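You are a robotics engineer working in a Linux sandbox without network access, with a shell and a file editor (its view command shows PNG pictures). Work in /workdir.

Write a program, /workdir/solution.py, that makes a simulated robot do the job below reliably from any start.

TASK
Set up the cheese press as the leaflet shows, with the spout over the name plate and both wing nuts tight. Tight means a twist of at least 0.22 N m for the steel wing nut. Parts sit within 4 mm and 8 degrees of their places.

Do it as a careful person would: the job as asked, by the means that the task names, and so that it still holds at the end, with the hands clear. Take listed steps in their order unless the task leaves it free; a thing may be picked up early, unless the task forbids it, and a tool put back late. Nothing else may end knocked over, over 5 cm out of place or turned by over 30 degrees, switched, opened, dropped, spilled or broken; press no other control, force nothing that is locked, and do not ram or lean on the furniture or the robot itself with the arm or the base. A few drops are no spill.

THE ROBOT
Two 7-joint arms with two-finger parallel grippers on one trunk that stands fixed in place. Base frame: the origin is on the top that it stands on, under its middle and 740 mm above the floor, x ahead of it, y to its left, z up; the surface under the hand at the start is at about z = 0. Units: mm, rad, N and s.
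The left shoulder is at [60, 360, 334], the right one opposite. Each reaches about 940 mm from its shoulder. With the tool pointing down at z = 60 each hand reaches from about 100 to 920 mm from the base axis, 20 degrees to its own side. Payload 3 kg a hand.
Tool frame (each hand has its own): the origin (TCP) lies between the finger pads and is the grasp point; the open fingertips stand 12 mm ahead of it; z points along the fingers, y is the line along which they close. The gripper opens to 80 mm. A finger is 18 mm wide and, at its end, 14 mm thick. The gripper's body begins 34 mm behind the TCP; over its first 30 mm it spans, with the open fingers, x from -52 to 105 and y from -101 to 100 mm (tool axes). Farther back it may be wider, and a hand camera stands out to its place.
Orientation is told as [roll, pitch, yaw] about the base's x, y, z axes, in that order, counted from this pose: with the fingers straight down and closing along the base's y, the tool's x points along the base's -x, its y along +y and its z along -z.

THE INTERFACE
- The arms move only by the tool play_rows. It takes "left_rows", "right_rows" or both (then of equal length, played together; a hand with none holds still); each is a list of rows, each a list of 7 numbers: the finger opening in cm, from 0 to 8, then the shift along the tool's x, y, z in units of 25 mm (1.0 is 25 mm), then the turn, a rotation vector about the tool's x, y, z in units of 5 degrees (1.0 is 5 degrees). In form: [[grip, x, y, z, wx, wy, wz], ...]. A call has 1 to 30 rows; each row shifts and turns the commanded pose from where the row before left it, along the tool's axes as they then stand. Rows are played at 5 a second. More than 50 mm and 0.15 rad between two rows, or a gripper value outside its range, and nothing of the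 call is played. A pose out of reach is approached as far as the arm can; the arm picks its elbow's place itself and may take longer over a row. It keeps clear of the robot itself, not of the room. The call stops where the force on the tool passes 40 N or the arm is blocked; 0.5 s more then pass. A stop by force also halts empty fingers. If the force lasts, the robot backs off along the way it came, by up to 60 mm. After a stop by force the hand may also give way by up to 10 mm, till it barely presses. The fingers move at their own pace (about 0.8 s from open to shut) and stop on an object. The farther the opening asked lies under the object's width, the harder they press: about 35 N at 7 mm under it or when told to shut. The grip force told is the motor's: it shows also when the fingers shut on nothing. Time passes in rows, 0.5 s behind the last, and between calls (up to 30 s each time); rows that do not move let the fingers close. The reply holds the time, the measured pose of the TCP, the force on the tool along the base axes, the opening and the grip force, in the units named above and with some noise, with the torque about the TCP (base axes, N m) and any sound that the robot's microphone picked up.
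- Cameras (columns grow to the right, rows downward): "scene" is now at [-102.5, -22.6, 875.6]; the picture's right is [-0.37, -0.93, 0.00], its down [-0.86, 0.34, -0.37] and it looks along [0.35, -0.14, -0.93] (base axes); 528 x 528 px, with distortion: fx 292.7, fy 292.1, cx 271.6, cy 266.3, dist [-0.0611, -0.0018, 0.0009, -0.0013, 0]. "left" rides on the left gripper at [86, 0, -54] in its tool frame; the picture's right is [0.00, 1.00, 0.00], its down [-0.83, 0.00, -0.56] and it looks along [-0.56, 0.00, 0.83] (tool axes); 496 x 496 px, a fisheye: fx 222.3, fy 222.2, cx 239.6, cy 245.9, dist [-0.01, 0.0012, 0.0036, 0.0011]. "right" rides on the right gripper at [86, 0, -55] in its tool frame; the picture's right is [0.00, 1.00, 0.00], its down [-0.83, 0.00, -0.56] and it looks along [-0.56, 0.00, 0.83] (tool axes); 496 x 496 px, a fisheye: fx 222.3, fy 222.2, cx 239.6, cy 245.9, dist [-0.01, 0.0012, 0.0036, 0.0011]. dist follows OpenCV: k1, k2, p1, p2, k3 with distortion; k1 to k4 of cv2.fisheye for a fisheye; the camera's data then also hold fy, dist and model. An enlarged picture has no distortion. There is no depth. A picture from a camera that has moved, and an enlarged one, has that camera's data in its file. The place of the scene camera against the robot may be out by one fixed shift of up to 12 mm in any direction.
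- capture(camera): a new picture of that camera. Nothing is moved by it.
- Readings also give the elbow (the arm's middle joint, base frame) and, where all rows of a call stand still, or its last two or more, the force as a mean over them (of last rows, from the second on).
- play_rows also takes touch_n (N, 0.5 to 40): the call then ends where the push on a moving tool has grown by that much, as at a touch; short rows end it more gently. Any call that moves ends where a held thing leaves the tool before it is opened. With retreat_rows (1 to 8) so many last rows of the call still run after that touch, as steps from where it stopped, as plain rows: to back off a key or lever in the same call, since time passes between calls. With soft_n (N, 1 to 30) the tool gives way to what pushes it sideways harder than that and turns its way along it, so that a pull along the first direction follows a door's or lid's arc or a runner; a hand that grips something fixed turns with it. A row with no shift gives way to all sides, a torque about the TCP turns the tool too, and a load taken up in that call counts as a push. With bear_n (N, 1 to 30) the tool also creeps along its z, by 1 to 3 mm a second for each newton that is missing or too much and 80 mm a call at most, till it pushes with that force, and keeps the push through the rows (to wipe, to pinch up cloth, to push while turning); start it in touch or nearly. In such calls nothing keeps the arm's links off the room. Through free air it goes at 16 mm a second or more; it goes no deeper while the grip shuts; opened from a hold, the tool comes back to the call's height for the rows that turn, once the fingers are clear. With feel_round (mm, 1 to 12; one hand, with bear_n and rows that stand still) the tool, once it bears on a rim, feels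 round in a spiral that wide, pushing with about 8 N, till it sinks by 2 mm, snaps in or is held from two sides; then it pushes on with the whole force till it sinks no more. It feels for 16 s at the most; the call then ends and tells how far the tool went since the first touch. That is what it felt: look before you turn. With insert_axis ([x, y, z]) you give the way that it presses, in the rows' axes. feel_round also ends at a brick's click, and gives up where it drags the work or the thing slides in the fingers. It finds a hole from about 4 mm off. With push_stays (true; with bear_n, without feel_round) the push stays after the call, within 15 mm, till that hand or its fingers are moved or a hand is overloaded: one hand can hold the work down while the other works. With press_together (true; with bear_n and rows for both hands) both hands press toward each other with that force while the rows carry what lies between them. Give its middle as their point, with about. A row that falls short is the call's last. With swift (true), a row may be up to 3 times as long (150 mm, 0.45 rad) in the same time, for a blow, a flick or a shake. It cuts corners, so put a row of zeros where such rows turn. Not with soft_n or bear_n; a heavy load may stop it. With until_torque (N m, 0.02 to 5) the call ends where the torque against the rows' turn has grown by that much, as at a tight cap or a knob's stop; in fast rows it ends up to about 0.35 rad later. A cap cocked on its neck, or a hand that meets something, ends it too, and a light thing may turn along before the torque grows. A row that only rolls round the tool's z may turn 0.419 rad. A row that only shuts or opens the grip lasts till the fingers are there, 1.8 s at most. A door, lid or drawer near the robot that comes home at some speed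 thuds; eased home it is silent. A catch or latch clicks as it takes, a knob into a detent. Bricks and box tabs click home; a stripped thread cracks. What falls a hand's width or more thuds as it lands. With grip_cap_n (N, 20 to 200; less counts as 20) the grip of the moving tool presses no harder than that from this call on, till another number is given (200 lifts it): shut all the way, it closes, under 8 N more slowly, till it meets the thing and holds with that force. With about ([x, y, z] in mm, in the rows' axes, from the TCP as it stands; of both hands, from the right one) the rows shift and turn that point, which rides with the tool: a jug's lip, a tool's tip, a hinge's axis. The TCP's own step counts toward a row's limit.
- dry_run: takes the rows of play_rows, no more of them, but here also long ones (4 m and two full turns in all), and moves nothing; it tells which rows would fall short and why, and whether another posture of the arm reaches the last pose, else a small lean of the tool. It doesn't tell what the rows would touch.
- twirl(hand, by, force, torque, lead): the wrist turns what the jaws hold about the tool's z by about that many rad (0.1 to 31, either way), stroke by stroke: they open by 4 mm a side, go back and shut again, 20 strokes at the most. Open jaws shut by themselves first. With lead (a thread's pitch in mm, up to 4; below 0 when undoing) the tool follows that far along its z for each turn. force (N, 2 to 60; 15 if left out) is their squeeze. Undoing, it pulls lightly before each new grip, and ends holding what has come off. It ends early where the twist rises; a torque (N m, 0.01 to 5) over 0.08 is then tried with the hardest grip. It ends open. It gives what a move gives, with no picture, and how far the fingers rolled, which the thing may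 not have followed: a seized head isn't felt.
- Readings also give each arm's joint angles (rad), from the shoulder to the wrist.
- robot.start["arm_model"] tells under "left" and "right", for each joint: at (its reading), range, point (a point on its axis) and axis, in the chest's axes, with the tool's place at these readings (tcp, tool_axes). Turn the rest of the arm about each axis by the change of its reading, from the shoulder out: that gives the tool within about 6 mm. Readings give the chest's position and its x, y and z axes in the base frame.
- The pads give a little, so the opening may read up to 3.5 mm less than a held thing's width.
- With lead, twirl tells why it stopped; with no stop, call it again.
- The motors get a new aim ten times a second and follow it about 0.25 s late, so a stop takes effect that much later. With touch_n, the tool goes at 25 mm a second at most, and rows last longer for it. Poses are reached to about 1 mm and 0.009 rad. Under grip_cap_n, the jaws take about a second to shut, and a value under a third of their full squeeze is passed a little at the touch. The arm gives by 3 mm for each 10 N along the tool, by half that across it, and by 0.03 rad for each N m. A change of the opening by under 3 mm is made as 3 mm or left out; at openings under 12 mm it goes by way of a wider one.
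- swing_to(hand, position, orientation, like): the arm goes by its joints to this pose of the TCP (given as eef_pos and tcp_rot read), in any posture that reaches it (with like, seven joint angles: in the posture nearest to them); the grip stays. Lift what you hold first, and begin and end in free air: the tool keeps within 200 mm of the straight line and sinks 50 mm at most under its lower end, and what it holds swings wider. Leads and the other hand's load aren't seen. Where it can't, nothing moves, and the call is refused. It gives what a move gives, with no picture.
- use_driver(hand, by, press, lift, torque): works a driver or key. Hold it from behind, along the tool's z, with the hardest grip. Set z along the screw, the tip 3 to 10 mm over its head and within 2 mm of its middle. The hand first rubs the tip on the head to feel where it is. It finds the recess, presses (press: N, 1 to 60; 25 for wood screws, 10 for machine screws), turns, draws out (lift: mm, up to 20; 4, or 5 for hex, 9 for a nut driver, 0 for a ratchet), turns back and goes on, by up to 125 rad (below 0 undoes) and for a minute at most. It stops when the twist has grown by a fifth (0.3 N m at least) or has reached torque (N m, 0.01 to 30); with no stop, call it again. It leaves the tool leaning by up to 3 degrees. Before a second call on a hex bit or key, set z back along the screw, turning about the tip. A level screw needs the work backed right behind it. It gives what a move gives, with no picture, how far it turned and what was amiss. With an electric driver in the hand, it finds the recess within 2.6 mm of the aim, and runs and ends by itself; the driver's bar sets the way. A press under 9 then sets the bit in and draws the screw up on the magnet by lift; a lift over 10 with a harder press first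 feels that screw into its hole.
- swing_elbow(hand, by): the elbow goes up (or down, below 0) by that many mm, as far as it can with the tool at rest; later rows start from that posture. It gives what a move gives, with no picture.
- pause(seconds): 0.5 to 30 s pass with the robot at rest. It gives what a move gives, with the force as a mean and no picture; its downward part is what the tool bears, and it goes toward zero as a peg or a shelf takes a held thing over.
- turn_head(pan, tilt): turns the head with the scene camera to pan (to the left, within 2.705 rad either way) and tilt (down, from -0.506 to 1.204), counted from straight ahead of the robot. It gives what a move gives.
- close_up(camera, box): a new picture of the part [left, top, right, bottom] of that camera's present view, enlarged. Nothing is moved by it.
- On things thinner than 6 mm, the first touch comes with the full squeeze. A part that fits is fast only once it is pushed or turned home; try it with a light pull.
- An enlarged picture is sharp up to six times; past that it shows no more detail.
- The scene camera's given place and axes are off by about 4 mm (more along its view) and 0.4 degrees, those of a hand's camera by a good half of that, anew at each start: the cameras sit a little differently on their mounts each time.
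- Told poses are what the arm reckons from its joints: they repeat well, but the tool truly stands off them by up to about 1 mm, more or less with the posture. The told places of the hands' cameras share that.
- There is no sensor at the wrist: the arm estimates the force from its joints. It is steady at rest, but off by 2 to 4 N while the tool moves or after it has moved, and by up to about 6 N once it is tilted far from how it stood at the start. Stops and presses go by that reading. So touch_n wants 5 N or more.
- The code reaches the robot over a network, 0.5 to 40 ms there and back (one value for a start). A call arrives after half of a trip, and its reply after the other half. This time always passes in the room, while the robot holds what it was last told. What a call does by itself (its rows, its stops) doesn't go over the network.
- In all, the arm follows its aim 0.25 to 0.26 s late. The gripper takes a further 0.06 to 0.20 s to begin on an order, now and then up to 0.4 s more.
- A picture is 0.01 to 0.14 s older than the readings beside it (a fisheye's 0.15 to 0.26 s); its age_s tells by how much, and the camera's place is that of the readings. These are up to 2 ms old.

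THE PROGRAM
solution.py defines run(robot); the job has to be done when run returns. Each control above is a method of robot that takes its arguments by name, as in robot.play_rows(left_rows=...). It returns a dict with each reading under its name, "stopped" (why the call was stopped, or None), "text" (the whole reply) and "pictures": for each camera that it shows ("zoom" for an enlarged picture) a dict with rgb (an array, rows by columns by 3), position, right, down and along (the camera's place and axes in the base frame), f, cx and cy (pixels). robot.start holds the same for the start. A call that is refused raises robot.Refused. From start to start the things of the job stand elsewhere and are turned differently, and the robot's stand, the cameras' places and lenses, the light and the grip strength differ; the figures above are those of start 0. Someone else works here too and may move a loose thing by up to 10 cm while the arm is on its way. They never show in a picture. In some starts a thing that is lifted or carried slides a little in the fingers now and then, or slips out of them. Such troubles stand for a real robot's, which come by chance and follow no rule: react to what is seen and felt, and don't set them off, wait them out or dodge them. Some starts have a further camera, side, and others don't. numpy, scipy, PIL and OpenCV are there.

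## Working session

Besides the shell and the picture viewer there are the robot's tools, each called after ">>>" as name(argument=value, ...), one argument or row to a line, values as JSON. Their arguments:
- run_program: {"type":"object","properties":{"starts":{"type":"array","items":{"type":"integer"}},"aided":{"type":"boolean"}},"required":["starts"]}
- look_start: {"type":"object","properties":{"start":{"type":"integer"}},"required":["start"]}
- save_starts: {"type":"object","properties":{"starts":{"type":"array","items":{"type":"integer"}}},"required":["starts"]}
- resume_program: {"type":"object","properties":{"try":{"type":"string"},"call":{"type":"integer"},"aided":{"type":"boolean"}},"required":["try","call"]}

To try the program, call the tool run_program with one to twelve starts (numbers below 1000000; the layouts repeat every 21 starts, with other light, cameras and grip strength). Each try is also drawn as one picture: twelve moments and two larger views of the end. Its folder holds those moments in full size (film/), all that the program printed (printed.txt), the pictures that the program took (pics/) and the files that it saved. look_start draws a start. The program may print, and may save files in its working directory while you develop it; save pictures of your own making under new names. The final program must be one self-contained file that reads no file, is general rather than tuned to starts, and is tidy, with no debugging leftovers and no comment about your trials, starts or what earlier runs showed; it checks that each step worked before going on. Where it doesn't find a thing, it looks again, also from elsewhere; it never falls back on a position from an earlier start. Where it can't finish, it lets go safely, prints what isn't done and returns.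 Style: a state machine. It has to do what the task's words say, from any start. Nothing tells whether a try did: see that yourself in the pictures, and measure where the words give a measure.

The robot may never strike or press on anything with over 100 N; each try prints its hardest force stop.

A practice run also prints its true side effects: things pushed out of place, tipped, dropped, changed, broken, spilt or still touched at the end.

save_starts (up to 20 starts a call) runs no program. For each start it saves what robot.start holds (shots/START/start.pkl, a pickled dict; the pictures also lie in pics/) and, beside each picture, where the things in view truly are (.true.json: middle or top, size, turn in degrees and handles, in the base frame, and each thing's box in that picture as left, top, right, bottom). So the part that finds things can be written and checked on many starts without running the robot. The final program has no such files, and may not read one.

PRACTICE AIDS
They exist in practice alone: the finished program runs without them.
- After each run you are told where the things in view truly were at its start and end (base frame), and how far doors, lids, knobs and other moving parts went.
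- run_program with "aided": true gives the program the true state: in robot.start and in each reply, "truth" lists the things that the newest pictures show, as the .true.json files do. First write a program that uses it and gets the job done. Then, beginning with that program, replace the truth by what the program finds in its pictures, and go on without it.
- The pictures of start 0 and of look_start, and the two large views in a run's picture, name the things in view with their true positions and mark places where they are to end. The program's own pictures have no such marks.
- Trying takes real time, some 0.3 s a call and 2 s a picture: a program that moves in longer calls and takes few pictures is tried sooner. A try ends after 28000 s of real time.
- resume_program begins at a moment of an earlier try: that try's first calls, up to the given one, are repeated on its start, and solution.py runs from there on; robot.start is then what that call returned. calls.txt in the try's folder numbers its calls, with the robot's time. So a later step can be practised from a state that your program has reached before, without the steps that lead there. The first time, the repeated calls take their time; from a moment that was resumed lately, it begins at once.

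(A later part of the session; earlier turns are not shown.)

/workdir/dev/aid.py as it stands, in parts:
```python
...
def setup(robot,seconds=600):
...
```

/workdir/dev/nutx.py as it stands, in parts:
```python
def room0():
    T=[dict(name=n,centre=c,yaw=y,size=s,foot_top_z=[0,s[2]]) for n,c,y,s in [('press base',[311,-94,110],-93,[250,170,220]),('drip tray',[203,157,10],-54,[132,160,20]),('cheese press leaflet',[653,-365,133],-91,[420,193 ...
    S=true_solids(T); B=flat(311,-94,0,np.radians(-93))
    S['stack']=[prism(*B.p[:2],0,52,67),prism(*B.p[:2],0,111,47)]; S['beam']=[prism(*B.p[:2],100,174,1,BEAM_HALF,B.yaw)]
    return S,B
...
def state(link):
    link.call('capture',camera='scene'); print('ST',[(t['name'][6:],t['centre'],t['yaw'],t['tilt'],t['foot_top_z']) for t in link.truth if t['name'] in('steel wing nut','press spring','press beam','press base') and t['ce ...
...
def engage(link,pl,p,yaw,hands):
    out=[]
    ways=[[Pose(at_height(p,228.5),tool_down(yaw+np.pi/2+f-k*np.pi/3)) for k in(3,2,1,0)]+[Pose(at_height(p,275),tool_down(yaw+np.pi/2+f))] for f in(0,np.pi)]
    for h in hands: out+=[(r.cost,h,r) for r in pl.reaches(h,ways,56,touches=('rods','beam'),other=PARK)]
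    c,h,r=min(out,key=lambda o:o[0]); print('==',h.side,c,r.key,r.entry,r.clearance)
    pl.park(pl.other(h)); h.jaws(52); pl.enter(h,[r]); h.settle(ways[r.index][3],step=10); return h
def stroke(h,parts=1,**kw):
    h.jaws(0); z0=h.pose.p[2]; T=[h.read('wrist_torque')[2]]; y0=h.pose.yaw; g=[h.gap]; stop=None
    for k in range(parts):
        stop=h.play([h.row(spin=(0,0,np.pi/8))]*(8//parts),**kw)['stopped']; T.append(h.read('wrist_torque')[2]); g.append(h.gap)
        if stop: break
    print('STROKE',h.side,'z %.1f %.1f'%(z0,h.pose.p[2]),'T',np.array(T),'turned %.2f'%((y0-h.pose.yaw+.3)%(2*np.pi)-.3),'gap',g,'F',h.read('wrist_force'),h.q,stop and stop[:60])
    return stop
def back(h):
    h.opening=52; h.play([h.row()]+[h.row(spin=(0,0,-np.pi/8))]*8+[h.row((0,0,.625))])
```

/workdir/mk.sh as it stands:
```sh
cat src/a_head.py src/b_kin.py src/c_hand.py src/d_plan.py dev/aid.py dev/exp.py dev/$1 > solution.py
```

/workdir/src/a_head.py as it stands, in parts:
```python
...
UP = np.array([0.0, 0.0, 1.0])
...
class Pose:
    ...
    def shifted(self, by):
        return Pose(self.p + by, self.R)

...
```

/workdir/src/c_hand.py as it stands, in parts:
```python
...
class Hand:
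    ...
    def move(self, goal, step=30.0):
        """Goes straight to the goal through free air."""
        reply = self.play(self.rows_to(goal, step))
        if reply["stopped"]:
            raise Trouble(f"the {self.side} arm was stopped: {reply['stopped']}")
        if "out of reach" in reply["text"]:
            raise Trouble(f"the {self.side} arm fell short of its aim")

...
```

```bash
cd /workdir; cat dev/nutx.py; echo ------; tail -n 70 dev/e8.py; echo -----; cat dev/pv.py lay.py mont.py dev/feas.py
```

```text
def room0():
    T=[dict(name=n,centre=c,yaw=y,size=s,foot_top_z=[0,s[2]]) for n,c,y,s in [('press base',[311,-94,110],-93,[250,170,220]),('drip tray',[203,157,10],-54,[132,160,20]),('cheese press leaflet',[653,-365,133],-91,[420,193,265]),('canning jar',[690,280,84],0,[90,90,168]),('canning jar',[620,-730,63],0,[80,80,126]),('canning jar',[680,400,63],0,[80,80,126])]]
    S=true_solids(T); B=flat(311,-94,0,np.radians(-93))
    S['stack']=[prism(*B.p[:2],0,52,67),prism(*B.p[:2],0,111,47)]; S['beam']=[prism(*B.p[:2],100,174,1,BEAM_HALF,B.yaw)]
    return S,B
def nutgrip(a,f,xc=4.,zc=7.5):
    z=-np.array([0,np.sin(a),np.cos(a)]); y=np.array([f,0,0.]); x=np.cross(y,z); R=np.column_stack([x,y,z])
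    s=-np.sign(x[1]) if a>0 else 0
    return Pose(np.array([0,0,16.5])-R@np.array([s*xc,0,zc]),R)
def nuts(link): return true_things(link.truth,'steel wing nut')
def near(link,p): return min(nuts(link),key=lambda t:np.linalg.norm(t['centre']-p))
def tilted(x,y,yaw,rho): return Pose(np.array([x,y,8.5*np.sin(rho)]),yawed(yaw)@turn((1,0,0),rho))
def standup(link,pl,t,spots):
    N=flat(*t['centre'][:2],0,np.radians(t['yaw']))@Pose(np.array([0,11.5,8.5]),turn((1,0,0),np.pi/2))
    G=[nutgrip(np.radians(a),f) for a in(45,55) for f in(1,-1)]
    puts=[tilted(x,y,a,np.radians(r)) for x,y in spots for a in Y[::2] for r in(15,)]
    c,h,g,ra,w,rb,v=choose(pl,pl.hands,G,[N],puts,56,'none',('table',),80,[0,0,1,1]); print('==',h.side,c,g.p,ra.key,ra.clearance,rb.key,rb.clearance)
    pl.park(pl.other(h)); h.jaws(56); pl.enter(h,[ra]); snap(link,h.side,N.p,40)
    h.settle(w.shifted(UP*15)); snap(link,h.side,N.p,60); h.feel(UP*-15); h.jaws(0); h.move(w.shifted(UP*90),15); snap(link,h.side,h.pose.p,60); print(near(link,h.pose.p))
    h.load=np.array([[0,0,10,15.]]); h.load_tilt=.9; pl.enter(h,[rb]); h.move(v.shifted(UP*10)); h.feel(UP*-13,5,2); print('contact',(h.pose@g.inverse()).p,(v@g.inverse()).p)
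    snap(link,h.side,h.pose.p,60); h.jaws(56); h.load=np.zeros((0,4)); h.move(v.shifted(UP*80)); snap(link,h.side,v.p,40); t=near(link,v.p); print(t)
    return t
def regrasp(link,pl,t,rod):
    N=flat(*t['centre'][:2],0,np.radians(t['yaw'])); g=Pose(UP*20,tool_down(np.pi/2))
    c,h,g,ra,w,rb,v=choose(pl,pl.hands,[g],[N,N@flat(0,0,0,np.pi)],[rod@flat(0,0,205,a) for a in Y],56,'none',('rods','beam'),50,[0]); print('==',h.side,c,g.p,ra.key,ra.clearance,rb.key,rb.clearance)
    pl.park(pl.other(h)); h.jaws(56); pl.enter(h,[ra]); snap(link,h.side,N.p,40)
    h.settle(w.shifted(UP*25)); snap(link,h.side,N.p+UP*10,50); h.feel(UP*-25); h.jaws(0); h.move(w.shifted(UP*90),15); snap(link,h.side,h.pose.p,50); print(near(link,h.pose.p),h.pose.p)
    h.load=np.array([[0,0,10,15.]]); pl.enter(h,[rb]); h.settle(v.shifted(UP*21)); snap(link,h.side,h.pose.p+UP*-15,50); print(near(link,h.pose.p),h.pose.p)
    return h
def state(link):
    link.call('capture',camera='scene'); print('ST',[(t['name'][6:],t['centre'],t['yaw'],t['tilt'],t['foot_top_z']) for t in link.truth if t['name'] in('steel wing nut','press spring','press beam','press base') and t['centre'][2]>30])
def direct(link,pl,t,rod,off=(0,0,0),AA=(45,62,75,90)):
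    N=flat(*t['centre'][:2],0,np.radians(t['yaw']))@Pose(np.array([0,11.5,8.5]),turn((1,0,0),np.pi/2))
    G=[nutgrip(np.radians(a),f,4*(90-a)/45,4.5+2.3*min(1,(90-a)/28)) for a in AA for f in(1,-1)]
    c,h,g,ra,w,rb,v=choose(pl,pl.hands,G,[N],[rod@flat(0,0,209,a) for a in Y],56,'none',('rods','beam'),45,[0]*8); print('==',h.side,c,g.p,g.R,ra.key,ra.clearance,rb.key,rb.clearance)
    pl.park(pl.other(h)); h.jaws(56); pl.enter(h,[ra]); snap(link,h.side,N.p,40)
    print(near(link,N.p)); h.jaws(20); h.settle(w.shifted(UP*22)); h.feel(UP*-12.5); h.move(w.shifted(UP*22),5); h.jaws(56); snap(link,h.side,N.p,50); print('levelled',near(link,N.p))
    h.feel(UP*-22); h.jaws(0); h.move(w.shifted(UP*90),15); snap(link,h.side,h.pose.p,60); print(near(link,h.pose.p),h.gap)
    h.load=np.array([[0,0,10,15.]]); h.load_tilt=1.5; pl.enter(h,[rb]); h.settle(v.shifted(UP*17+off)); snap(link,h.side,rod.p+UP*225,50); print(near(link,h.pose.p))
    h.feel(UP*-20,5,2); print('contact',(h.pose@g.inverse()).p,(v@g.inverse()).p)
    if (h.pose@g.inverse()).p[2]>213:
        h.play([h.row()]*3,bear_n=6,feel_round=5,insert_axis=(h.aim.R.T@-UP).tolist()); print('felt',(h.pose@g.inverse()).p); state(link)
    snap(link,h.side,rod.p+UP*220,50); h.jaws(56); h.load=np.zeros((0,4)); h.move(v.shifted(UP*45)); state(link)
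    return (v@g.inverse()).yaw

def relay(link,pl,t,spot):
    N=flat(*t['centre'][:2],0,np.radians(t['yaw']))
    G=[Pose(np.array([0,-3,8.5]),tool_down(a,l))@Pose(-np.array([-4*l/.78,0,7.5]),np.eye(3)) for a in(np.pi/6,7*np.pi/6) for l in(0,.26,-.26,.52,-.48)]
    c,h,g,ra,w,rb,v=choose(pl,pl.hands,G,[N],[flat(*spot,0,a) for a in Y[::3]],50,'none',('table',),70,[0]*len(G)); print('==',h.side,c,g.p,ra.key,ra.clearance,rb.key,rb.clearance)
    pl.park(pl.other(h)); h.jaws(50); pl.enter(h,[ra]); h.settle(w.shifted(UP*15)); h.feel(UP*-15); h.jaws(0); h.move(w.shifted(UP*90),15); snap(link,h.side,h.pose.p,60); print(near(link,h.pose.p))
    h.load=np.array([[0,0,10,25.]]); h.load_tilt=1.5; pl.enter(h,[rb]); h.move(v.shifted(UP*10)); h.feel(UP*-11,5,2); h.jaws(50); h.load=np.zeros((0,4)); h.move(v.shifted(UP*70)); snap(link,h.side); t=near(link,v.p); print(t); return t
def engage(link,pl,p,yaw,hands):
    out=[]
    ways=[[Pose(at_height(p,228.5),tool_down(yaw+np.pi/2+f-k*np.pi/3)) for k in(3,2,1,0)]+[Pose(at_height(p,275),tool_down(yaw+np.pi/2+f))] for f in(0,np.pi)]
    for h in hands: out+=[(r.cost,h,r) for r in pl.reaches(h,ways,56,touches=('rods','beam'),other=PARK)]
    c,h,r=min(out,key=lambda o:o[0]); print('==',h.side,c,r.key,r.entry,r.clearance)
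    pl.park(pl.other(h)); h.jaws(52); pl.enter(h,[r]); h.settle(ways[r.index][3],step=10); return h
def stroke(h,parts=1,**kw):
    h.jaws(0); z0=h.pose.p[2]; T=[h.read('wrist_torque')[2]]; y0=h.pose.yaw; g=[h.gap]; stop=None
    for k in range(parts):
        stop=h.play([h.row(spin=(0,0,np.pi/8))]*(8//parts),**kw)['stopped']; T.append(h.read('wrist_torque')[2]); g.append(h.gap)
        if stop: break
    print('STROKE',h.side,'z %.1f %.1f'%(z0,h.pose.p[2]),'T',np.array(T),'turned %.2f'%((y0-h.pose.yaw+.3)%(2*np.pi)-.3),'gap',g,'F',h.read('wrist_force'),h.q,stop and stop[:60])
    return stop
def back(h):
    h.opening=52; h.play([h.row()]+[h.row(spin=(0,0,-np.pi/8))]*8+[h.row((0,0,.625))])
------
    z=-np.array([0,np.sin(a),np.cos(a)]); y=np.array([f,0,0.]); x=np.cross(y,z); R=np.column_stack([x,y,z])
    s=-np.sign(x[1]) if a>0 else 0
    return Pose(np.array([0,0,16.5])-R@np.array([s*xc,0,zc]),R)
def nuts(link): return true_things(link.truth,'steel wing nut')
def near(link,p): return min(nuts(link),key=lambda t:np.linalg.norm(t['centre']-p))
def tilted(x,y,yaw,rho): return Pose(np.array([x,y,8.5*np.sin(rho)]),yawed(yaw)@turn((1,0,0),rho))
def standup(link,pl,t,spots):
    N=flat(*t['centre'][:2],0,np.radians(t['yaw']))@Pose(np.array([0,11.5,8.5]),turn((1,0,0),np.pi/2))
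    G=[nutgrip(np.radians(a),f) for a in(45,55) for f in(1,-1)]
    puts=[tilted(x,y,a,np.radians(r)) for x,y in spots for a in Y[::2] for r in(15,)]
    c,h,g,ra,w,rb,v=choose(pl,pl.hands,G,[N],puts,56,'none',('table',),80,[0,0,1,1]); print('==',h.side,c,g.p,ra.key,ra.clearance,rb.key,rb.clearance)
    pl.park(pl.other(h)); h.jaws(56); pl.enter(h,[ra]); snap(link,h.side,N.p,40)
    h.settle(w.shifted(UP*15)); snap(link,h.side,N.p,60); h.feel(UP*-15); h.jaws(0); h.move(w.shifted(UP*90),15); snap(link,h.side,h.pose.p,60); print(near(link,h.pose.p))
    h.load=np.array([[0,0,10,15.]]); h.load_tilt=.9; pl.enter(h,[rb]); h.move(v.shifted(UP*10)); h.feel(UP*-13,5,2); print('contact',(h.pose@g.inverse()).p,(v@g.inverse()).p)
    snap(link,h.side,h.pose.p,60); h.jaws(56); h.load=np.zeros((0,4)); h.move(v.shifted(UP*80)); snap(link,h.side,v.p,40); t=near(link,v.p); print(t)
    return t
def regrasp(link,pl,t,rod):
    N=flat(*t['centre'][:2],0,np.radians(t['yaw'])); g=Pose(UP*20,tool_down(np.pi/2))
    c,h,g,ra,w,rb,v=choose(pl,pl.hands,[g],[N,N@flat(0,0,0,np.pi)],[rod@flat(0,0,205,a) for a in Y],56,'none',('rods','beam'),50,[0]); print('==',h.side,c,g.p,ra.key,ra.clearance,rb.key,rb.clearance)
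    pl.park(pl.other(h)); h.jaws(56); pl.enter(h,[ra]); snap(link,h.side,N.p,40)
    h.settle(w.shifted(UP*25)); snap(link,h.side,N.p+UP*10,50); h.feel(UP*-25); h.jaws(0); h.move(w.shifted(UP*90),15); snap(link,h.side,h.pose.p,50); print(near(link,h.pose.p),h.pose.p)
    h.load=np.array([[0,0,10,15.]]); pl.enter(h,[rb]); h.settle(v.shifted(UP*21)); snap(link,h.side,h.pose.p+UP*-15,50); print(near(link,h.pose.p),h.pose.p)
    return h
def state(link):
    link.call('capture',camera='scene'); print('ST',[(t['name'][6:],t['centre'],t['yaw'],t['tilt'],t['foot_top_z']) for t in link.truth if t['name'] in('steel wing nut','press spring','press beam','press base') and t['centre'][2]>30])
def direct(link,pl,t,rod,off=(0,0,0),AA=(45,62,75,90)):
    N=flat(*t['centre'][:2],0,np.radians(t['yaw']))@Pose(np.array([0,11.5,8.5]),turn((1,0,0),np.pi/2))
    G=[nutgrip(np.radians(a),f,4*(90-a)/45,4.5+2.3*min(1,(90-a)/28)) for a in AA for f in(1,-1)]
    c,h,g,ra,w,rb,v=choose(pl,pl.hands,G,[N],[rod@flat(0,0,209,a) for a in Y],56,'none',('rods','beam'),45,[0]*8); print('==',h.side,c,g.p,g.R,ra.key,ra.clearance,rb.key,rb.clearance)
    pl.park(pl.other(h)); h.jaws(56); pl.enter(h,[ra]); snap(link,h.side,N.p,40)
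    print(near(link,N.p)); h.jaws(20); h.settle(w.shifted(UP*22)); h.feel(UP*-12.5); h.move(w.shifted(UP*22),5); h.jaws(56); snap(link,h.side,N.p,50); print('levelled',near(link,N.p))
    h.feel(UP*-22); h.jaws(0); h.move(w.shifted(UP*90),15); snap(link,h.side,h.pose.p,60); print(near(link,h.pose.p),h.gap)
    h.load=np.array([[0,0,10,15.]]); h.load_tilt=1.5; pl.enter(h,[rb]); h.settle(v.shifted(UP*17+off)); snap(link,h.side,rod.p+UP*225,50); print(near(link,h.pose.p))
    h.feel(UP*-20,5,2); print('contact',(h.pose@g.inverse()).p,(v@g.inverse()).p)
    if (h.pose@g.inverse()).p[2]>213:
        h.play([h.row()]*3,bear_n=6,feel_round=5,insert_axis=(h.aim.R.T@-UP).tolist()); print('felt',(h.pose@g.inverse()).p); state(link)
    snap(link,h.side,rod.p+UP*220,50); h.jaws(56); h.load=np.zeros((0,4)); h.move(v.shifted(UP*45)); state(link)
    return (v@g.inverse()).yaw

def relay(link,pl,t,spot):
    N=flat(*t['centre'][:2],0,np.radians(t['yaw']))
    G=[Pose(np.array([0,-3,8.5]),tool_down(a,l))@Pose(-np.array([-4*l/.78,0,7.5]),np.eye(3)) for a in(np.pi/6,7*np.pi/6) for l in(0,.26,-.26,.52,-.48)]
    c,h,g,ra,w,rb,v=choose(pl,pl.hands,G,[N],[flat(*spot,0,a) for a in Y[::3]],50,'none',('table',),70,[0]*len(G)); print('==',h.side,c,g.p,ra.key,ra.clearance,rb.key,rb.clearance)
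    pl.park(pl.other(h)); h.jaws(50); pl.enter(h,[ra]); h.settle(w.shifted(UP*15)); h.feel(UP*-15); h.jaws(0); h.move(w.shifted(UP*90),15); snap(link,h.side,h.pose.p,60); print(near(link,h.pose.p))
    h.load=np.array([[0,0,10,25.]]); h.load_tilt=1.5; pl.enter(h,[rb]); h.move(v.shifted(UP*10)); h.feel(UP*-11,5,2); h.jaws(50); h.load=np.zeros((0,4)); h.move(v.shifted(UP*70)); snap(link,h.side); t=near(link,v.p); print(t); return t
def engage(link,pl,p,yaw,hands):
    out=[]
    ways=[[Pose(at_height(p,228.5),tool_down(yaw+np.pi/2+f-k*np.pi/3)) for k in(3,2,1,0)]+[Pose(at_height(p,275),tool_down(yaw+np.pi/2+f))] for f in(0,np.pi)]
    for h in hands: out+=[(r.cost,h,r) for r in pl.reaches(h,ways,56,touches=('rods','beam'),other=PARK)]
    c,h,r=min(out,key=lambda o:o[0]); print('==',h.side,c,r.key,r.entry,r.clearance)
    pl.park(pl.other(h)); h.jaws(52); pl.enter(h,[r]); h.settle(ways[r.index][3],step=10); return h
def stroke(h,parts=1,**kw):
    h.jaws(0); z0=h.pose.p[2]; T=[h.read('wrist_torque')[2]]; y0=h.pose.yaw; g=[h.gap]; stop=None
    for k in range(parts):
        stop=h.play([h.row(spin=(0,0,np.pi/8))]*(8//parts),**kw)['stopped']; T.append(h.read('wrist_torque')[2]); g.append(h.gap)
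        if stop: break
    print('STROKE',h.side,'z %.1f %.1f'%(z0,h.pose.p[2]),'T',np.array(T),'turned %.2f'%((y0-h.pose.yaw+.3)%(2*np.pi)-.3),'gap',g,'F',h.read('wrist_force'),h.q,stop and stop[:60])
    return stop
def back(h):
    h.opening=52; h.play([h.row()]+[h.row(spin=(0,0,-np.pi/8))]*8+[h.row((0,0,.625))])
def run(robot):
    link,L,R,pl=setup(robot); pl.solids,B=room0()
    h=engage(link,pl,[307.6,-181,0],np.radians(-120),[R])
    for k in range(16):
        stroke(h,1 if k>2 else 2,**({'until_torque':.3} if k>5 else {})) and print('stop'); back(h)
    state(link); h.move(h.aim.shifted(UP*50))
    h=engage(link,pl,[314.2,-5,0],np.radians(163),[L])
    for k in range(16):
        stroke(h,1,**({'until_torque':.15} if k==5 else {})) and print('stop'); back(h)
    state(link)
-----
import json, cv2, numpy as np, sys
sys.path.insert(0,'/workdir'); sys.path.insert(0,'/workdir/dev')
from mont import montage
from x0 import rpy2R, down, rot
np.set_printoptions(precision=2,suppress=True,linewidth=160)
def load(f):
    p=json.load(open(f.replace('.png','.json'))); p['rgb']=cv2.imread(f)[...,::-1].copy()
    for k in('position','right','down','along'): p[k]=np.array(p[k])
    return p
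def proj(pic,P):
    d=P-pic['position']
    x,y,z=d@pic['right'],d@pic['down'],d@pic['along']
    k=pic.get('dist')
    if pic.get('model')=='fisheye':
        r=np.hypot(x,y)+1e-9; th=np.arctan2(r,z); td=th*(1+k[0]*th**2+k[1]*th**4+k[2]*th**6+k[3]*th**8)
        a,b=x/r*td,y/r*td
    else:
        a,b=x/z,y/z
        if k is not None:
            r2=a*a+b*b; g=1+k[0]*r2+k[1]*r2*r2+k[4]*r2**3
            a,b=a*g+2*k[2]*a*b+k[3]*(r2+2*a*a), b*g+k[2]*(r2+2*b*b)+2*k[3]*a*b
    return np.stack([pic['cx']+pic['f']*a, pic['cy']+pic.get('fy',pic['f'])*b],-1)
def back(pic,u,v,z):
    d=pic['along']+pic['right']*(u-pic['cx'])/pic['f']+pic['down']*(v-pic['cy'])/pic['f']
    return pic['position']+d*(z-pic['position'][2])/d[2]
def rect(pic,o,eu,ev,ur,vr,s,grid=10):
    U,V=np.meshgrid(np.arange(ur[0],ur[1],1/s),np.arange(vr[0],vr[1],1/s))
    P=np.array(o)+U[...,None]*np.array(eu)+V[...,None]*np.array(ev)
    uv=proj(pic,P).astype(np.float32)
    im=cv2.remap(pic['rgb'][...,::-1],uv[...,0],uv[...,1],cv2.INTER_CUBIC)
    ov=im.copy()
    for u in range(int(np.ceil(ur[0]/grid))*grid,int(ur[1]),grid):
        x=int(round((u-ur[0])*s)); cv2.line(ov,(x,0),(x,im.shape[0]),(0,0,255) if u==0 else (255,255,0),1)
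    for v in range(int(np.ceil(vr[0]/grid))*grid,int(vr[1]),grid):
        y=int(round((v-vr[0])*s)); cv2.line(ov,(0,y),(im.shape[1],y),(0,0,255) if v==0 else (255,255,0),1)
    return cv2.addWeighted(im,0.7,ov,0.3,0)
import pickle, json, glob, numpy as np, cv2
from mont import montage
def things(s):
    T = {}
    for f in glob.glob(f'shots/{s}/pics/*.true.json'):
        for t in json.load(open(f))['things']:
            T[(t['name'],tuple(t['centre']))] = t
    return list(T.values())
if __name__=='__main__':
  ims=[]
  for s in range(20):
    st = pickle.load(open(f'shots/{s}/start.pkl','rb'))
    im=np.full((210,400,3),255,np.uint8)
    k=0.21
    P=lambda x,y:(int(200-y*k),int(175-x*k))
    cnt={}
    for t in things(s):
        c=t['centre']; a=np.radians(t['yaw']); sx,sy,_=t['size']
        cnt[t['name']]=cnt.get(t['name'],0)+1
        R=np.array([[np.cos(a),-np.sin(a)],[np.sin(a),np.cos(a)]])
        col={'press base':(0,140,200),'drip tray':(120,120,120),'curd hoop':(200,200,0),'follower disc':(0,200,255),'pusher block':(0,0,140),'press beam':(0,100,255),'press spring':(0,160,0),'steel wing nut':(255,0,0)}.get(t['name'],(200,0,200))
        if t['name'] in('curd hoop','follower disc','pusher block','press spring','canning jar'):
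            cv2.circle(im,P(*c[:2]),max(2,int(sx/2*k)),col,-1)
        else:
            pts=[P(*(np.array(c[:2])+R@np.array([i*sx/2,j*sy/2]))) for i,j in((1,1),(1,-1),(-1,-1),(-1,1))]
            cv2.fillPoly(im,[np.array(pts)],col)
            if t['name']=='press base': cv2.line(im,P(*c[:2]),P(*(np.array(c[:2])+R@np.array([0,-85]))),(0,0,0),2)
    for y in(360,-360): cv2.circle(im,P(60,y),int(90*k),(0,0,0),1)
    cv2.circle(im,P(0,0),3,(0,0,0),1)
    cv2.putText(im,str(s),(3,14),0,0.5,(0,0,0),1); cv2.rectangle(im,(0,0),(399,209),(0,0,0),1)
    ims.append(im)
    print(s,sum(v for k_,v in cnt.items() if k_ not in('canning jar',)), {k_:v for k_,v in cnt.items() if k_ not in ('canning jar','press base','drip tray','curd hoop','follower disc','pusher block','press beam','cheese press leaflet')}, [(t['tilt']) for t in things(s) if 'nut' in t['name'] or 'spring' in t['name']], [ (t['centre'][:2],t['yaw']) for t in things(s) if t['name']=='press base'])
  montage(ims,'pics/lay.png',4)
import sys, cv2, numpy as np
def montage(files, out, cols, size=None):
    ims=[]
    for f in files:
        im=cv2.imread(f) if isinstance(f,str) else f
        if size: im=cv2.resize(im,(size,size),interpolation=cv2.INTER_AREA)
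        if isinstance(f,str):
            cv2.putText(im,'/'.join(f.split('/')[-3:]).replace('/pics','').replace('.png',''),(3,14),cv2.FONT_HERSHEY_SIMPLEX,0.45,(0,255,255),1)
        ims.append(im)
    h=max(i.shape[0] for i in ims); w=max(i.shape[1] for i in ims)
    rows=(len(ims)+cols-1)//cols
    M=np.zeros((rows*h,cols*w,3),np.uint8)
    for i,im in enumerate(ims):
        M[(i//cols)*h:(i//cols)*h+im.shape[0],(i%cols)*w:(i%cols)*w+im.shape[1]]=im
    cv2.imwrite(out,M)
if __name__=='__main__':
    montage(sys.argv[4:],sys.argv[1],int(sys.argv[2]),int(sys.argv[3]) or None)
import pickle,sys,json,glob
exec(''.join(open(f'/workdir/src/{n}.py').read() for n in('a_head','b_kin','c_hand','d_plan'))+open('/workdir/dev/aid.py').read())
sys.path.insert(0,'/workdir'); from lay import things
class FR:
    def __init__(s,st): s.start=st
def mock(s):
    st=pickle.load(open(f'/workdir/shots/{s}/start.pkl','rb'))
    for h in('left','right'): st[h+'_joint angles']=PARK.tolist()
    link,L,R,pl=setup(FR(st),0); T=things(s); pl.solids=true_solids(T)
    b=true_things(T,'press base')[0]; B=flat(*b['centre'][:2],0,np.radians(b['yaw']))
    hp=st['head pan, tilt']; lf=true_things(T,'canning jar')
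    shift={-730:0,-530:200,-330:400}
    ys=[j['centre'][1]+730 for j in lf if j['centre'][0]==620]+[j['centre'][1]-280 for j in lf if j['centre'][0]==690]
    pl.solids['walls']=[prism(1275,0,0,2000,0,(500,2000)),prism(0,1650+(ys[0] if ys else 400),0,2000,0,(2000,1000))]
    return L,R,pl,T,B
Y=np.arange(12)*np.pi/6
def best(rs):
    d={}
    for r in rs: d.setdefault(r.index,r)
    return d
def combo(pl,hands,G,picks,puts,gap,key,touch,hover,pen):
    out=[]
    for h in hands:
        W=[(i,P@g) for i,g in enumerate(G) for P in picks]; V=[(i,P@g) for i,g in enumerate(G) for P in puts]
        a=pl.reaches(h,[[w,w.shifted(UP*90)] for i,w in W],gap,touches=(key,'table')); b=pl.reaches(h,[[w,w.shifted(UP*hover)] for i,w in V],gap,touches=touch)
        A={};Bb={}
        for r in a: A.setdefault(W[r.index][0],r)
        for r in b: Bb.setdefault(V[r.index][0],r)
        c=[(A[i].cost+Bb[i].cost+pen[i],i) for i in A if i in Bb]
        if c:
            cc,i=min(c); out.append('%s %4.1f(%2d,%2d|%.1f)'%(h.side[0],cc,A[i].clearance,Bb[i].clearance,pen[i]))
        else: out.append('%s ---%s%s         '%(h.side[0],'P' if A else '-','D' if Bb else '-'))
    return ' '.join(out)
if __name__=='__main__':
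  for s in range(20):
    L,R,pl,T,B=mock(s); S=pl.solids; H=(L,R); line=[]
    leans=(0,.3,-.3,.55); pen=[0,1,1.1,2.5]
    def one(name,G,pen,sym,z,gap,touch,hover,off=0,at=(0,)):
        for t,x in zip(true_things(T,name),at):
            P=flat(*t['centre'][:2],0,np.radians(t['yaw']))@flat(0,off); key=key_of(S,name,P.p)
            picks=[P@flat(0,0,0,a) for a in (sym if name!='press beam' else [0])]; puts=[B@flat(x,0,z,a) for a in sym]
            line.append(name.split()[-1][:4]+' '+combo(pl,H,G,picks,puts,gap,key,touch,hover,pen)); del S[key]
    GG=[(Pose(np.array([65*np.cos(a),65*np.sin(a),19.]),tool_down(a+f,l)),p) for a in np.radians(np.r_[-65:246:15]) for f in(np.pi/2,-np.pi/2) for l,p in zip(leans,pen)]
    one('drip tray',[g for g,p in GG],[p for g,p in GG],[0],24,16,('board',),230,14)
    GG=[(Pose(np.array([0,44.5,72.]),tool_down(f,l)),p) for f in(0,np.pi) for l,p in zip(leans,pen)]
    one('curd hoop',[g for g,p in GG],[p for g,p in GG],np.arange(24)*np.pi/12,26,16,('board',),230)
    one('follower disc',[Pose(UP*30,tool_down(0,l)) for l in leans],pen,np.arange(24)*np.pi/12,78,45,(),170)
    one('pusher block',[Pose(UP*42,tool_down(0,l)) for l in leans],pen,np.arange(24)*np.pi/12,93,70,(),150)
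    one('press beam',[Pose(UP*17,tool_down(f,l)) for f in(0,np.pi) for l in(.3,.5,0,-.3)],[0,1,0,1]*2,[0,np.pi],145,60,(),90)
    one('press spring',[Pose(UP*29,tool_down(0,l)) for l in leans],pen,Y,167,40,('rods',),80,at=(88,-88))
    print(s,'\n  '+'\n  '.join(' | '.join(line[i:i+4]) for i in (0,4)),flush=True)
```

View /workdir/start0/pics/000_scene.png

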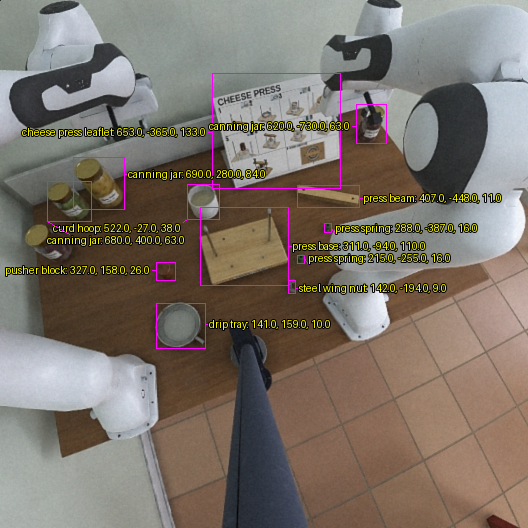

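```bash
cd /workdir; tail -n 22 runs/024_start0/calls.txt; tail -n 30 runs/024_start0/printed.txt | cut -c1-400; sed -n 1,50p runs/025_start0/printed.txt | cut -c1-260
```

```text
229 267.1 s play_rows
230 269.0 s play_rows
231 269.0 s capture
232 269.0 s close_up
233 274.2 s swing_to
234 275.1 s swing_to
235 275.8 s play_rows
236 276.5 s play_rows
237 277.2 s play_rows
238 277.2 s capture
239 277.2 s close_up
240 278.6 s play_rows
241 282.6 s play_rows
242 282.7 s capture
243 282.7 s capture
244 282.7 s close_up
245 284.4 s play_rows
246 285.6 s play_rows
247 285.6 s capture
248 287.1 s swing_to
249 291.4 s swing_to
250 291.4 s capture
  #6 play_ l t257.8 p[476.2, 136.3, 105.9] r[0.002, 0.488, -2.271] F[0.0, 1.1, 0.9] T[-0.06, 0.24, -0.22] g19.6/0    
  #7 play_ l t259.1 p[476.0, 135.9, 37.6] r[0.0, 0.488, -2.271] F[-0.6, 0.2, 0.6] T[-0.04, 0.18, -0.09] g19.6/0    
  #8 play_ l t259.8 p[476.3, 137.0, 37.7] r[0.0, 0.488, -2.271] F[-0.1, 0.1, 0.1] T[-0.06, 0.13, -0.04] g19.6/0    
  #9 play_ l t260.5 p[476.3, 137.0, 37.7] r[0.0, 0.488, -2.271] F[-0.1, 0.1, 0.0] T[-0.06, 0.14, -0.04] g19.6/0    
  #10 play_ l t261.7 p[475.9, 136.3, 25.7] r[0.0, 0.488, -2.271] F[0.6, 0.1, 1.2] T[0.11, 0.24, 0.02] g19.6/0 {'touch_n': 6.0}   
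  #11 play_ l t262.8 p[476.3, 136.2, 37.8] r[0.0, 0.488, -2.271] F[-0.8, 1.0, -0.3] T[0.12, 0.16, -0.36] g19.6/0    
  #12 play_ l t263.9 p[476.3, 136.2, 37.7] r[0.0, 0.488, -2.271] F[-0.7, 1.0, -0.4] T[0.11, 0.15, -0.37] g55.6/0    
levelled {'name': 'steel wing nut', 'centre': [482.0, 141.0, 8.0], 'size': [42.0, 17.0, 23.0], 'yaw': -40.0, 'tilt': 90, 'foot_top_z': [-6.0, 22.0]}
  #15 play_ l t265.5 p[476.2, 136.4, 15.7] r[0.0, 0.488, -2.271] F[-0.4, -0.9, 2.2] T[0.2, 0.17, 0.01] g55.6/0 {'touch_n': 6.0}   
  #16 play_ l t267.1 p[476.2, 136.5, 15.5] r[0.0, 0.488, -2.271] F[-0.6, -0.5, 2.1] T[0.18, 0.12, -0.03] g39.6/35    
  #17 play_ l t269.0 p[475.7, 136.5, 105.0] r[0.0, 0.488, -2.271] F[-1.0, 0.4, 0.7] T[-0.01, 0.08, -0.28] g39.6/35    
{'name': 'steel wing nut', 'centre': [480.0, 142.0, 98.0], 'size': [42.0, 17.0, 23.0], 'yaw': -41.0, 'tilt': 90, 'foot_top_z': [83.0, 112.0]} 39.6
  #20 swing l t274.2 p[322.4, -8.6, 331.8] r[-0.007, -1.084, 2.836] F[-1.3, -2.4, -1.4] T[-0.03, 0.15, -0.61] g39.6/35   qerr 0.07 [ 0.69  0.33  0.07  1.72  0.43  2.08 -2.69]
  #21 swing l t275.1 p[322.3, -8.2, 271.6] r[-0.007, -1.082, 2.838] F[-0.3, -2.2, -0.9] T[-0.04, -0.09, -0.31] g39.6/35   qerr 0.08 [ 0.68  0.4   0.07  1.79  0.4   1.96 -2.73]
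  #22 play_ l t275.8 p[322.9, -5.7, 243.6] r[-0.007, -1.082, 2.838] F[-1.5, -2.1, -1.1] T[-0.03, -0.01, -0.32] g39.6/36    
  #23 play_ l t276.5 p[321.3, -5.4, 243.2] r[0.005, -1.084, 2.82] F[-0.6, -1.6, -3.1] T[-0.02, 0.17, -0.33] g39.6/35    
  #24 play_ l t277.2 p[322.4, -5.7, 243.1] r[0.005, -1.082, 2.82] F[-1.0, -2.0, -2.4] T[-0.03, 0.17, -0.34] g39.6/35    
{'name': 'steel wing nut', 'centre': [315.0, -4.0, 236.0], 'size': [42.0, 17.0, 23.0], 'yaw': -126.0, 'tilt': 1, 'foot_top_z': [224.0, 248.0]}
  #27 play_ l t278.6 p[322.5, -5.5, 238.6] r[0.005, -1.084, 2.821] F[-1.0, -2.4, 0.6] T[-0.14, 0.04, -0.48] g39.6/35 {'touch_n': 5} ["stopped in row 4 (left hand): the force on the tool changed by as much as was asked; the commanded pose now lies on the row's line, as far along as the tool got"]  
contact [315.64  -3.3  221.12] [315.61  -6.12 209.  ]
  #28 play_ l t282.6 p[329.6, -9.1, 230.1] r[0.009, -1.077, 2.824] F[6.4, -12.1, 2.7] T[-0.2, 0.06, -0.3] g3.4/35 {'bear_n': 6, 'feel_round': 5, 'insert_axis': [0.8838360596610964, -0.002338974112905401, 0.4677909242843922]} ['the left tool went since the first touch: [6.8, -3.5, -8.3]', 'stopped in row 3 (left hand): the held thing left the tool; the commanded pose is now the measured one']  
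felt [322.83  -7.01 212.57]
ST [('base', [311.0, -93.0, 110.0], -92.0, 0, [0.0, 220.0]), ('beam', [311.0, -92.0, 155.0], -92.0, 0, [144.0, 166.0]), ('spring', [313.0, -5.0, 182.0], -19.0, 0, [166.0, 198.0]), ('spring', [307.0, -181.0, 182.0], -152.0, 0, [166.0, 198.0]), ('wing nut', [314.0, -5.0, 220.0], 162.0, 0, [209.0, 232.0]), ('wing nut', [308.0, -181.0, 221.0], -120.0, 0, [209.0, 232.0])]
  #32 play_ l t284.4 p[329.5, -9.0, 230.0] r[0.006, -1.077, 2.825] F[-0.8, -1.0, -1.3] T[-0.15, 0.12, -0.31] g56.0/0    
  #33 play_ l t285.6 p[318.5, -5.4, 269.9] r[-0.014, -1.084, 2.834] F[-1.6, -1.6, -2.4] T[-0.09, 0.29, -0.49] g56.0/0    
ST [('base', [311.0, -93.0, 110.0], -92.0, 0, [0.0, 220.0]), ('beam', [311.0, -92.0, 155.0], -92.0, 0, [144.0, 166.0]), ('spring', [313.0, -5.0, 182.0], -19.0, 0, [166.0, 198.0]), ('spring', [307.0, -181.0, 182.0], -152.0, 0, [166.0, 198.0]), ('wing nut', [314.0, -5.0, 220.0], 163.0, 0, [209.0, 232.0]), ('wing nut', [308.0, -181.0, 221.0], -120.0, 0, [209.0, 232.0])]
YAW -1.8849555921538768
  #35 swing l t287.1 p[318.9, -5.4, 330.0] r[-0.016, -1.082, 2.838] F[-0.9, -1.1, -0.6] T[-0.2, 0.1, -0.38] g56.0/0   qerr 0.02 [ 0.68  0.32  0.07  1.75  0.42  2.07 -2.69]
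  #36 swing l t291.4 p[422.1, 359.5, 700.1] r[0.002, -0.002, 0.003] F[0.5, -0.1, -1.0] T[0.09, 0.19, -0.18] g56.0/0   qerr 0.01 [ 0.01 -0.35 -0.01  1.45 -0.    2.04  0.01]
ST [('base', [311.0, -93.0, 110.0], -92.0, 0, [0.0, 220.0]), ('beam', [311.0, -92.0, 155.0], -92.0, 0, [144.0, 166.0]), ('spring', [313.0, -5.0, 182.0], -19.0, 0, [166.0, 198.0]), ('spring', [307.0, -181.0, 182.0], -152.0, 0, [166.0, 198.0]), ('wing nut', [314.0, -5.0, 220.0], 163.0, 0, [209.0, 232.0]), ('wing nut', [308.0, -181.0, 221.0], -120.0, 0, [209.0, 232.0])]
== right 3.265404010120113 [ 1.48 -0.96 -0.95  2.89 -0.84  1.11  1.78] [ 1.82 -1.46 -1.04  2.77 -1.03  1.64 -1.12] 16.258529663085938
  #1 play_ r t292.7 p[422.7, -360.0, 699.7] r[0.0, -0.003, 0.0] F[-1.3, -0.4, 1.6] T[0.07, -0.23, 0.09] g52.0/0    
  #2 swing r t296.9 p[408.8, -310.0, 349.4] r[0.155, -0.063, 1.945] F[-1.5, 0.8, 1.6] T[-0.01, -0.01, -0.03] g52.0/0   qerr 0.07 [ 1.48 -1.19 -0.99  2.44 -0.76  1.71 -1.03]
  #3 swing r t298.2 p[308.0, -180.6, 275.1] r[0.0, 0.006, 2.621] F[-0.2, -0.1, 2.3] T[0.19, 0.0, 0.12] g52.0/0   qerr 0.08 [ 1.77 -1.38 -1.02  2.78 -0.99  1.57 -1.16]
  #4 play_ r t299.9 p[307.5, -181.4, 228.2] r[0.0, 0.002, 2.618] F[-1.7, -0.8, 1.0] T[0.04, -0.08, 0.08] g52.0/0    
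  #5 play_ r t300.6 p[308.1, -180.2, 228.3] r[0.0, 0.002, 2.618] F[-2.3, -0.1, 1.9] T[0.03, -0.16, 0.14] g52.0/0    
  #6 play_ r t301.3 p[307.8, -181.3, 229.3] r[0.0, 0.002, 2.618] F[-1.8, -0.2, 1.4] T[0.15, -0.07, 0.11] g52.0/0    
  #7 play_ r t302.9 p[308.1, -180.9, 229.4] r[-0.004, -0.002, 2.618] F[0.3, 4.9, 1.7] T[0.14, -0.12, 0.07] g41.2/35    
  #8 play_ r t304.3 p[307.5, -181.0, 229.1] r[0.0, -0.004, 1.045] F[-1.9, -0.4, 2.1] T[0.08, -0.13, -0.02] g41.2/34    
  #9 play_ r t305.7 p[307.2, -180.4, 228.9] r[0.002, 0.005, -0.529] F[-1.6, 5.3, 3.0] T[0.03, -0.17, 0.15] g41.2/35    
STROKE right z 229.4 228.9 T [ 0.07 -0.02  0.15] turned 3.15 gap [41.2, 41.2, 41.2] F [-1.6  5.3  3. ] [ 1.39 -0.87 -0.87  2.9  -0.74  1.04  1.71] None
  #10 play_ r t308.8 p[307.1, -180.9, 228.4] r[-0.002, -0.002, 2.621] F[-0.4, 0.6, 1.8] T[-0.07, 0.14, 0.03] g52.0/0    
  #11 play_ r t310.4 p[307.4, -180.5, 228.5] r[-0.003, -0.002, 2.621] F[0.9, 1.8, 3.3] T[0.28, -0.02, -0.08] g41.2/35    
  #12 play_ r t311.8 p[307.7, -180.5, 228.3] r[0.0, -0.005, 1.052] F[-0.6, 2.7, 1.3] T[-0.03, -0.25, -0.12] g41.2/35    
  #13 play_ r t313.1 p[307.7, -180.7, 228.0] r[0.003, 0.0, -0.519] F[0.6, 5.5, 3.0] T[-0.04, -0.15, 0.2] g41.2/34    
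STROKE right z 228.5 228.0 T [-0.08 -0.12  0.2 ] turned 3.14 gap [41.2, 41.2, 41.2] F [0.6 5.5 3. ] [ 1.4  -0.88 -0.87  2.9  -0.75  1.04  1.7 ] None
  #14 play_ r t315.8 p[307.6, -181.3, 228.1] r[0.0, -0.007, 2.621] F[-1.0, -0.1, 1.7] T[0.11, 0.05, 0.03] g52.2/0    
  #15 play_ r t317.2 p[307.9, -180.9, 228.2] r[-0.002, -0.007, 2.62] F[-0.5, 2.4, 3.9] T[0.02, -0.1, -0.19] g41.2/35    
  #16 play_ r t318.6 p[307.5, -181.0, 227.9] r[-0.002, -0.002, 1.043] F[-2.0, -1.7, 1.9] T[0.31, -0.18, 0.15] g41.2/35    
  #17 play_ r t319.9 p[307.3, -180.7, 227.5] r[0.002, 0.002, -0.524] F[-1.9, 0.6, 1.6] T[0.12, 0.08, 0.09] g41.2/35    
STROKE right z 228.2 227.5 T [-0.19  0.15  0.09] turned 3.14 gap [41.2, 41.2, 41.2] F [-1.9  0.6  1.6] [ 1.4  -0.88 -0.88  2.9  -0.76  1.04  1.71] None
  #18 play_ r t323.1 p[307.7, -181.2, 227.1] r[0.0, -0.002, 2.618] F[-1.9, 0.2, 3.3] T[-0.05, -0.03, 0.19] g52.0/0    
  #19 play_ r t324.5 p[307.9, -180.7, 227.3] r[0.0, -0.002, 2.62] F[-2.0, 0.6, 3.0] T[0.0, 0.03, 0.21] g41.2/35    
  #20 play_ r t326.6 p[307.4, -180.7, 226.6] r[0.002, 0.003, -0.524] F[-1.3, 0.1, 3.0] T[0.12, -0.17, 0.11] g41.2/35    
STROKE right z 227.3 226.6 T [0.21 0.11] turned 3.14 gap [41.2, 41.2] F [-1.3  0.1  3. ] [ 1.41 -0.89 -0.89  2.9  -0.76  1.04  1.72] None
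  #21 play_ r t329.4 p[307.4, -181.2, 226.7] r[0.0, 0.002, 2.618] F[-1.3, 1.4, 1.3] T[-0.06, -0.04, -0.06] g52.2/0    
  #22 play_ r t331.0 p[307.7, -180.8, 226.9] r[-0.001, 0.002, 2.618] F[-1.9, 0.3, 1.6] T[0.02, -0.16, 0.01] g41.2/35    
  #23 play_ r t333.1 p[307.8, -180.9, 226.4] r[0.004, 0.002, -0.529] F[-1.4, -1.6, 2.7] T[0.06, -0.33, 0.04] g41.2/34    
STROKE right z 226.9 226.4 T [0.01 0.04] turned 3.15 gap [41.2, 41.2] F [-1.4 -1.6  2.7] [ 1.41 -0.89 -0.9   2.9  -0.77  1.04  1.73] None
  #24 play_ r t335.8 p[307.8, -181.8, 226.0] r[0.0, -0.005, 2.618] F[-0.2, 0.2, 0.4] T[0.04, 0.03, -0.13] g52.0/0    
  #25 play_ r t337.5 p[308.2, -181.4, 226.0] r[-0.002, -0.005, 2.618] F[-0.9, 0.7, 0.7] T[0.15, 0.07, 0.08] g41.2/35    
  #26 play_ r t339.6 p[307.2, -180.9, 225.6] r[0.002, 0.0, -0.525] F[0.6, -0.4, 0.9] T[0.26, -0.04, 0.03] g41.2/34    
STROKE right z 226.0 225.6 T [0.08 0.03] turned 3.14 gap [41.2, 41.2] F [ 0.6 -0.4  0.9] [ 1.42 -0.89 -0.9   2.9  -0.78  1.05  1.73] None
  #27 play_ r t342.3 p[307.3, -181.4, 225.5] r[-0.001, -0.004, 2.623] F[-1.0, -0.6, 2.1] T[0.11, 0.2, -0.02] g52.2/0    
  #28 play_ r t343.9 p[307.6, -181.1, 225.6] r[-0.002, -0.001, 2.621] F[-1.0, -1.4, 2.1] T[0.16, 0.08, -0.06] g41.2/35    
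  #29 play_ r t346.9 p[307.5, -181.1, 225.1] r[0.002, 0.002, -0.522] F[0.1, -0.2, 1.6] T[0.14, -0.01, -0.04] g41.2/35 {'until_torque': 0.3}   
STROKE right z 225.6 225.1 T [-0.06 -0.04] turned 3.14 gap [41.2, 41.2] F [ 0.1 -0.2  1.6] [ 1.42 -0.9  -0.91  2.9  -0.79  1.05  1.73] None
  #30 play_ r t349.6 p[307.3, -181.7, 225.0] r[0.0, -0.003, 2.621] F[-1.7, -0.5, 0.7] T[0.15, 0.05, -0.07] g52.0/0    
  #31 play_ r t351.0 p[307.6, -181.3, 225.1] r[-0.002, -0.003, 2.621] F[-1.4, -0.9, 1.6] T[0.12, 0.08, -0.14] g41.2/35    
  #32 play_ r t353.0 p[307.7, -181.3, 224.8] r[-0.002, -0.005, 1.322] F[-1.1, -0.1, 2.7] T[-0.07, 0.1, 0.03] g41.2/35 {'until_torque': 0.3} ['stopped in row 4 (right hand): the torque grew by the amount asked; the commanded pose is now the measured one']  
STROKE right z 225.1 224.8 T [-0.14  0.03] turned 1.30 gap [41.2, 41.2] F [-1.1 -0.1  2.7] [ 1.65 -1.19 -1.11  2.87 -1.03  1.32  0.07] stopped in row 4 (right hand): the torque grew by the amount
stop
  #33 play_ r t355.8 p[307.6, -180.9, 224.1] r[0.0, 0.005, -1.821] F[-2.7, -0.9, 2.0] T[0.07, -0.24, 0.07] g52.0/0    
  #34 play_ r t357.2 p[307.6, -180.9, 224.0] r[0.0, 0.005, -1.819] F[-2.5, -0.8, 2.1] T[0.04, -0.2, 0.1] g41.2/35    
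  #35 play_ r t360.1 p[307.6, -181.1, 223.4] r[0.0, -0.005, 1.318] F[-0.9, -0.5, -0.7] T[0.19, -0.09, 0.24] g41.2/35 {'until_torque': 0.3}   
STROKE right z 224.0 223.4 T [0.1  0.24] turned 3.15 gap [41.2, 41.2] F [-0.9 -0.5 -0.7] [ 1.52 -0.99 -1.    2.89 -0.89  1.13 -0.03] None
  #36 play_ r t363.6 p[307.1, -181.3, 223.5] r[0.004, 0.005, -1.824] F[-2.3, -1.0, 1.3] T[0.27, 0.07, 0.08] g52.2/0    
  #37 play_ r t365.2 p[307.6, -181.4, 223.5] r[0.004, 0.005, -1.824] F[-2.5, -0.4, 1.4] T[0.15, 0.04, 0.1] g41.2/35    
  #38 play_ r t368.1 p[307.7, -180.8, 222.9] r[0.0, -0.005, 1.319] F[-1.2, 0.3, 2.4] T[0.11, -0.09, -0.05] g41.2/35 {'until_torque': 0.3}   
STROKE right z 223.5 222.9 T [ 0.1  -0.05] turned 3.14 gap [41.2, 41.2] F [-1.2  0.3  2.4] [ 1.5  -0.96 -0.99  2.9  -0.87  1.11 -0.05] None
```

```bash
cd /workdir; grep -h "twirl" runs/*/printed.txt | cut -c1-600 | head -20
cp dev/nutx.py dev/e9.py; cat >> dev/e9.py <<'EOF'

def run(robot):
    link,L,R,pl=setup(robot,900); pl.solids,B=room0()
    for p,yaw in(([307.6,-181,0],-120),([314.2,-5,0],163)):
        h=engage(link,pl,p,np.radians(yaw),[L,R])
        for k in range(15):
            stroke(h); back(h)
        state(link)
        if yaw<0: h.move(h.aim.shifted(UP*50))
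EOF
sh mk.sh e9.py
```

```text
  #1 twirl r t285.6 p[305.5, -182.1, 234.9] r[-0.005, 0.001, -0.094] F[-0.6, 0.8, 0.9] T[-0.02, 0.06, 0.08] g62.8/0 {'by': 12.6, 'force': 15, 'torque': 0.3, 'lead': 1.25} ['fingers rolled: 12.601', 'strokes: 5']  
  #5 twirl r t339.7 p[305.9, -182.0, 231.8] r[0.006, 0.014, -0.138] F[-0.3, 0.5, 2.5] T[-0.03, 0.11, 0.16] g62.0/0 {'by': 12.6, 'force': 15, 'torque': 0.3, 'lead': 1.25} ['fingers rolled: 12.601', 'strokes: 6']  
  #7 twirl r t393.4 p[305.6, -182.3, 229.2] r[0.014, 0.019, -0.183] F[0.6, -0.2, 1.7] T[0.02, 0.16, 0.05] g62.0/0 {'by': 12.6, 'force': 15, 'torque': 0.3, 'lead': 1.25} ['fingers rolled: 12.601', 'strokes: 6']  
  #9 twirl r t427.0 p[305.8, -181.4, 225.8] r[0.011, -0.002, 0.62] F[-1.2, 0.7, 3.2] T[0.1, -0.24, 0.63] g12.0/18 {'by': 12.6, 'force': 15, 'torque': 0.3, 'lead': 1.25} ['fingers rolled: 3.124', 'strokes: 3', 'stopped: the grip shut on nothing']  
```

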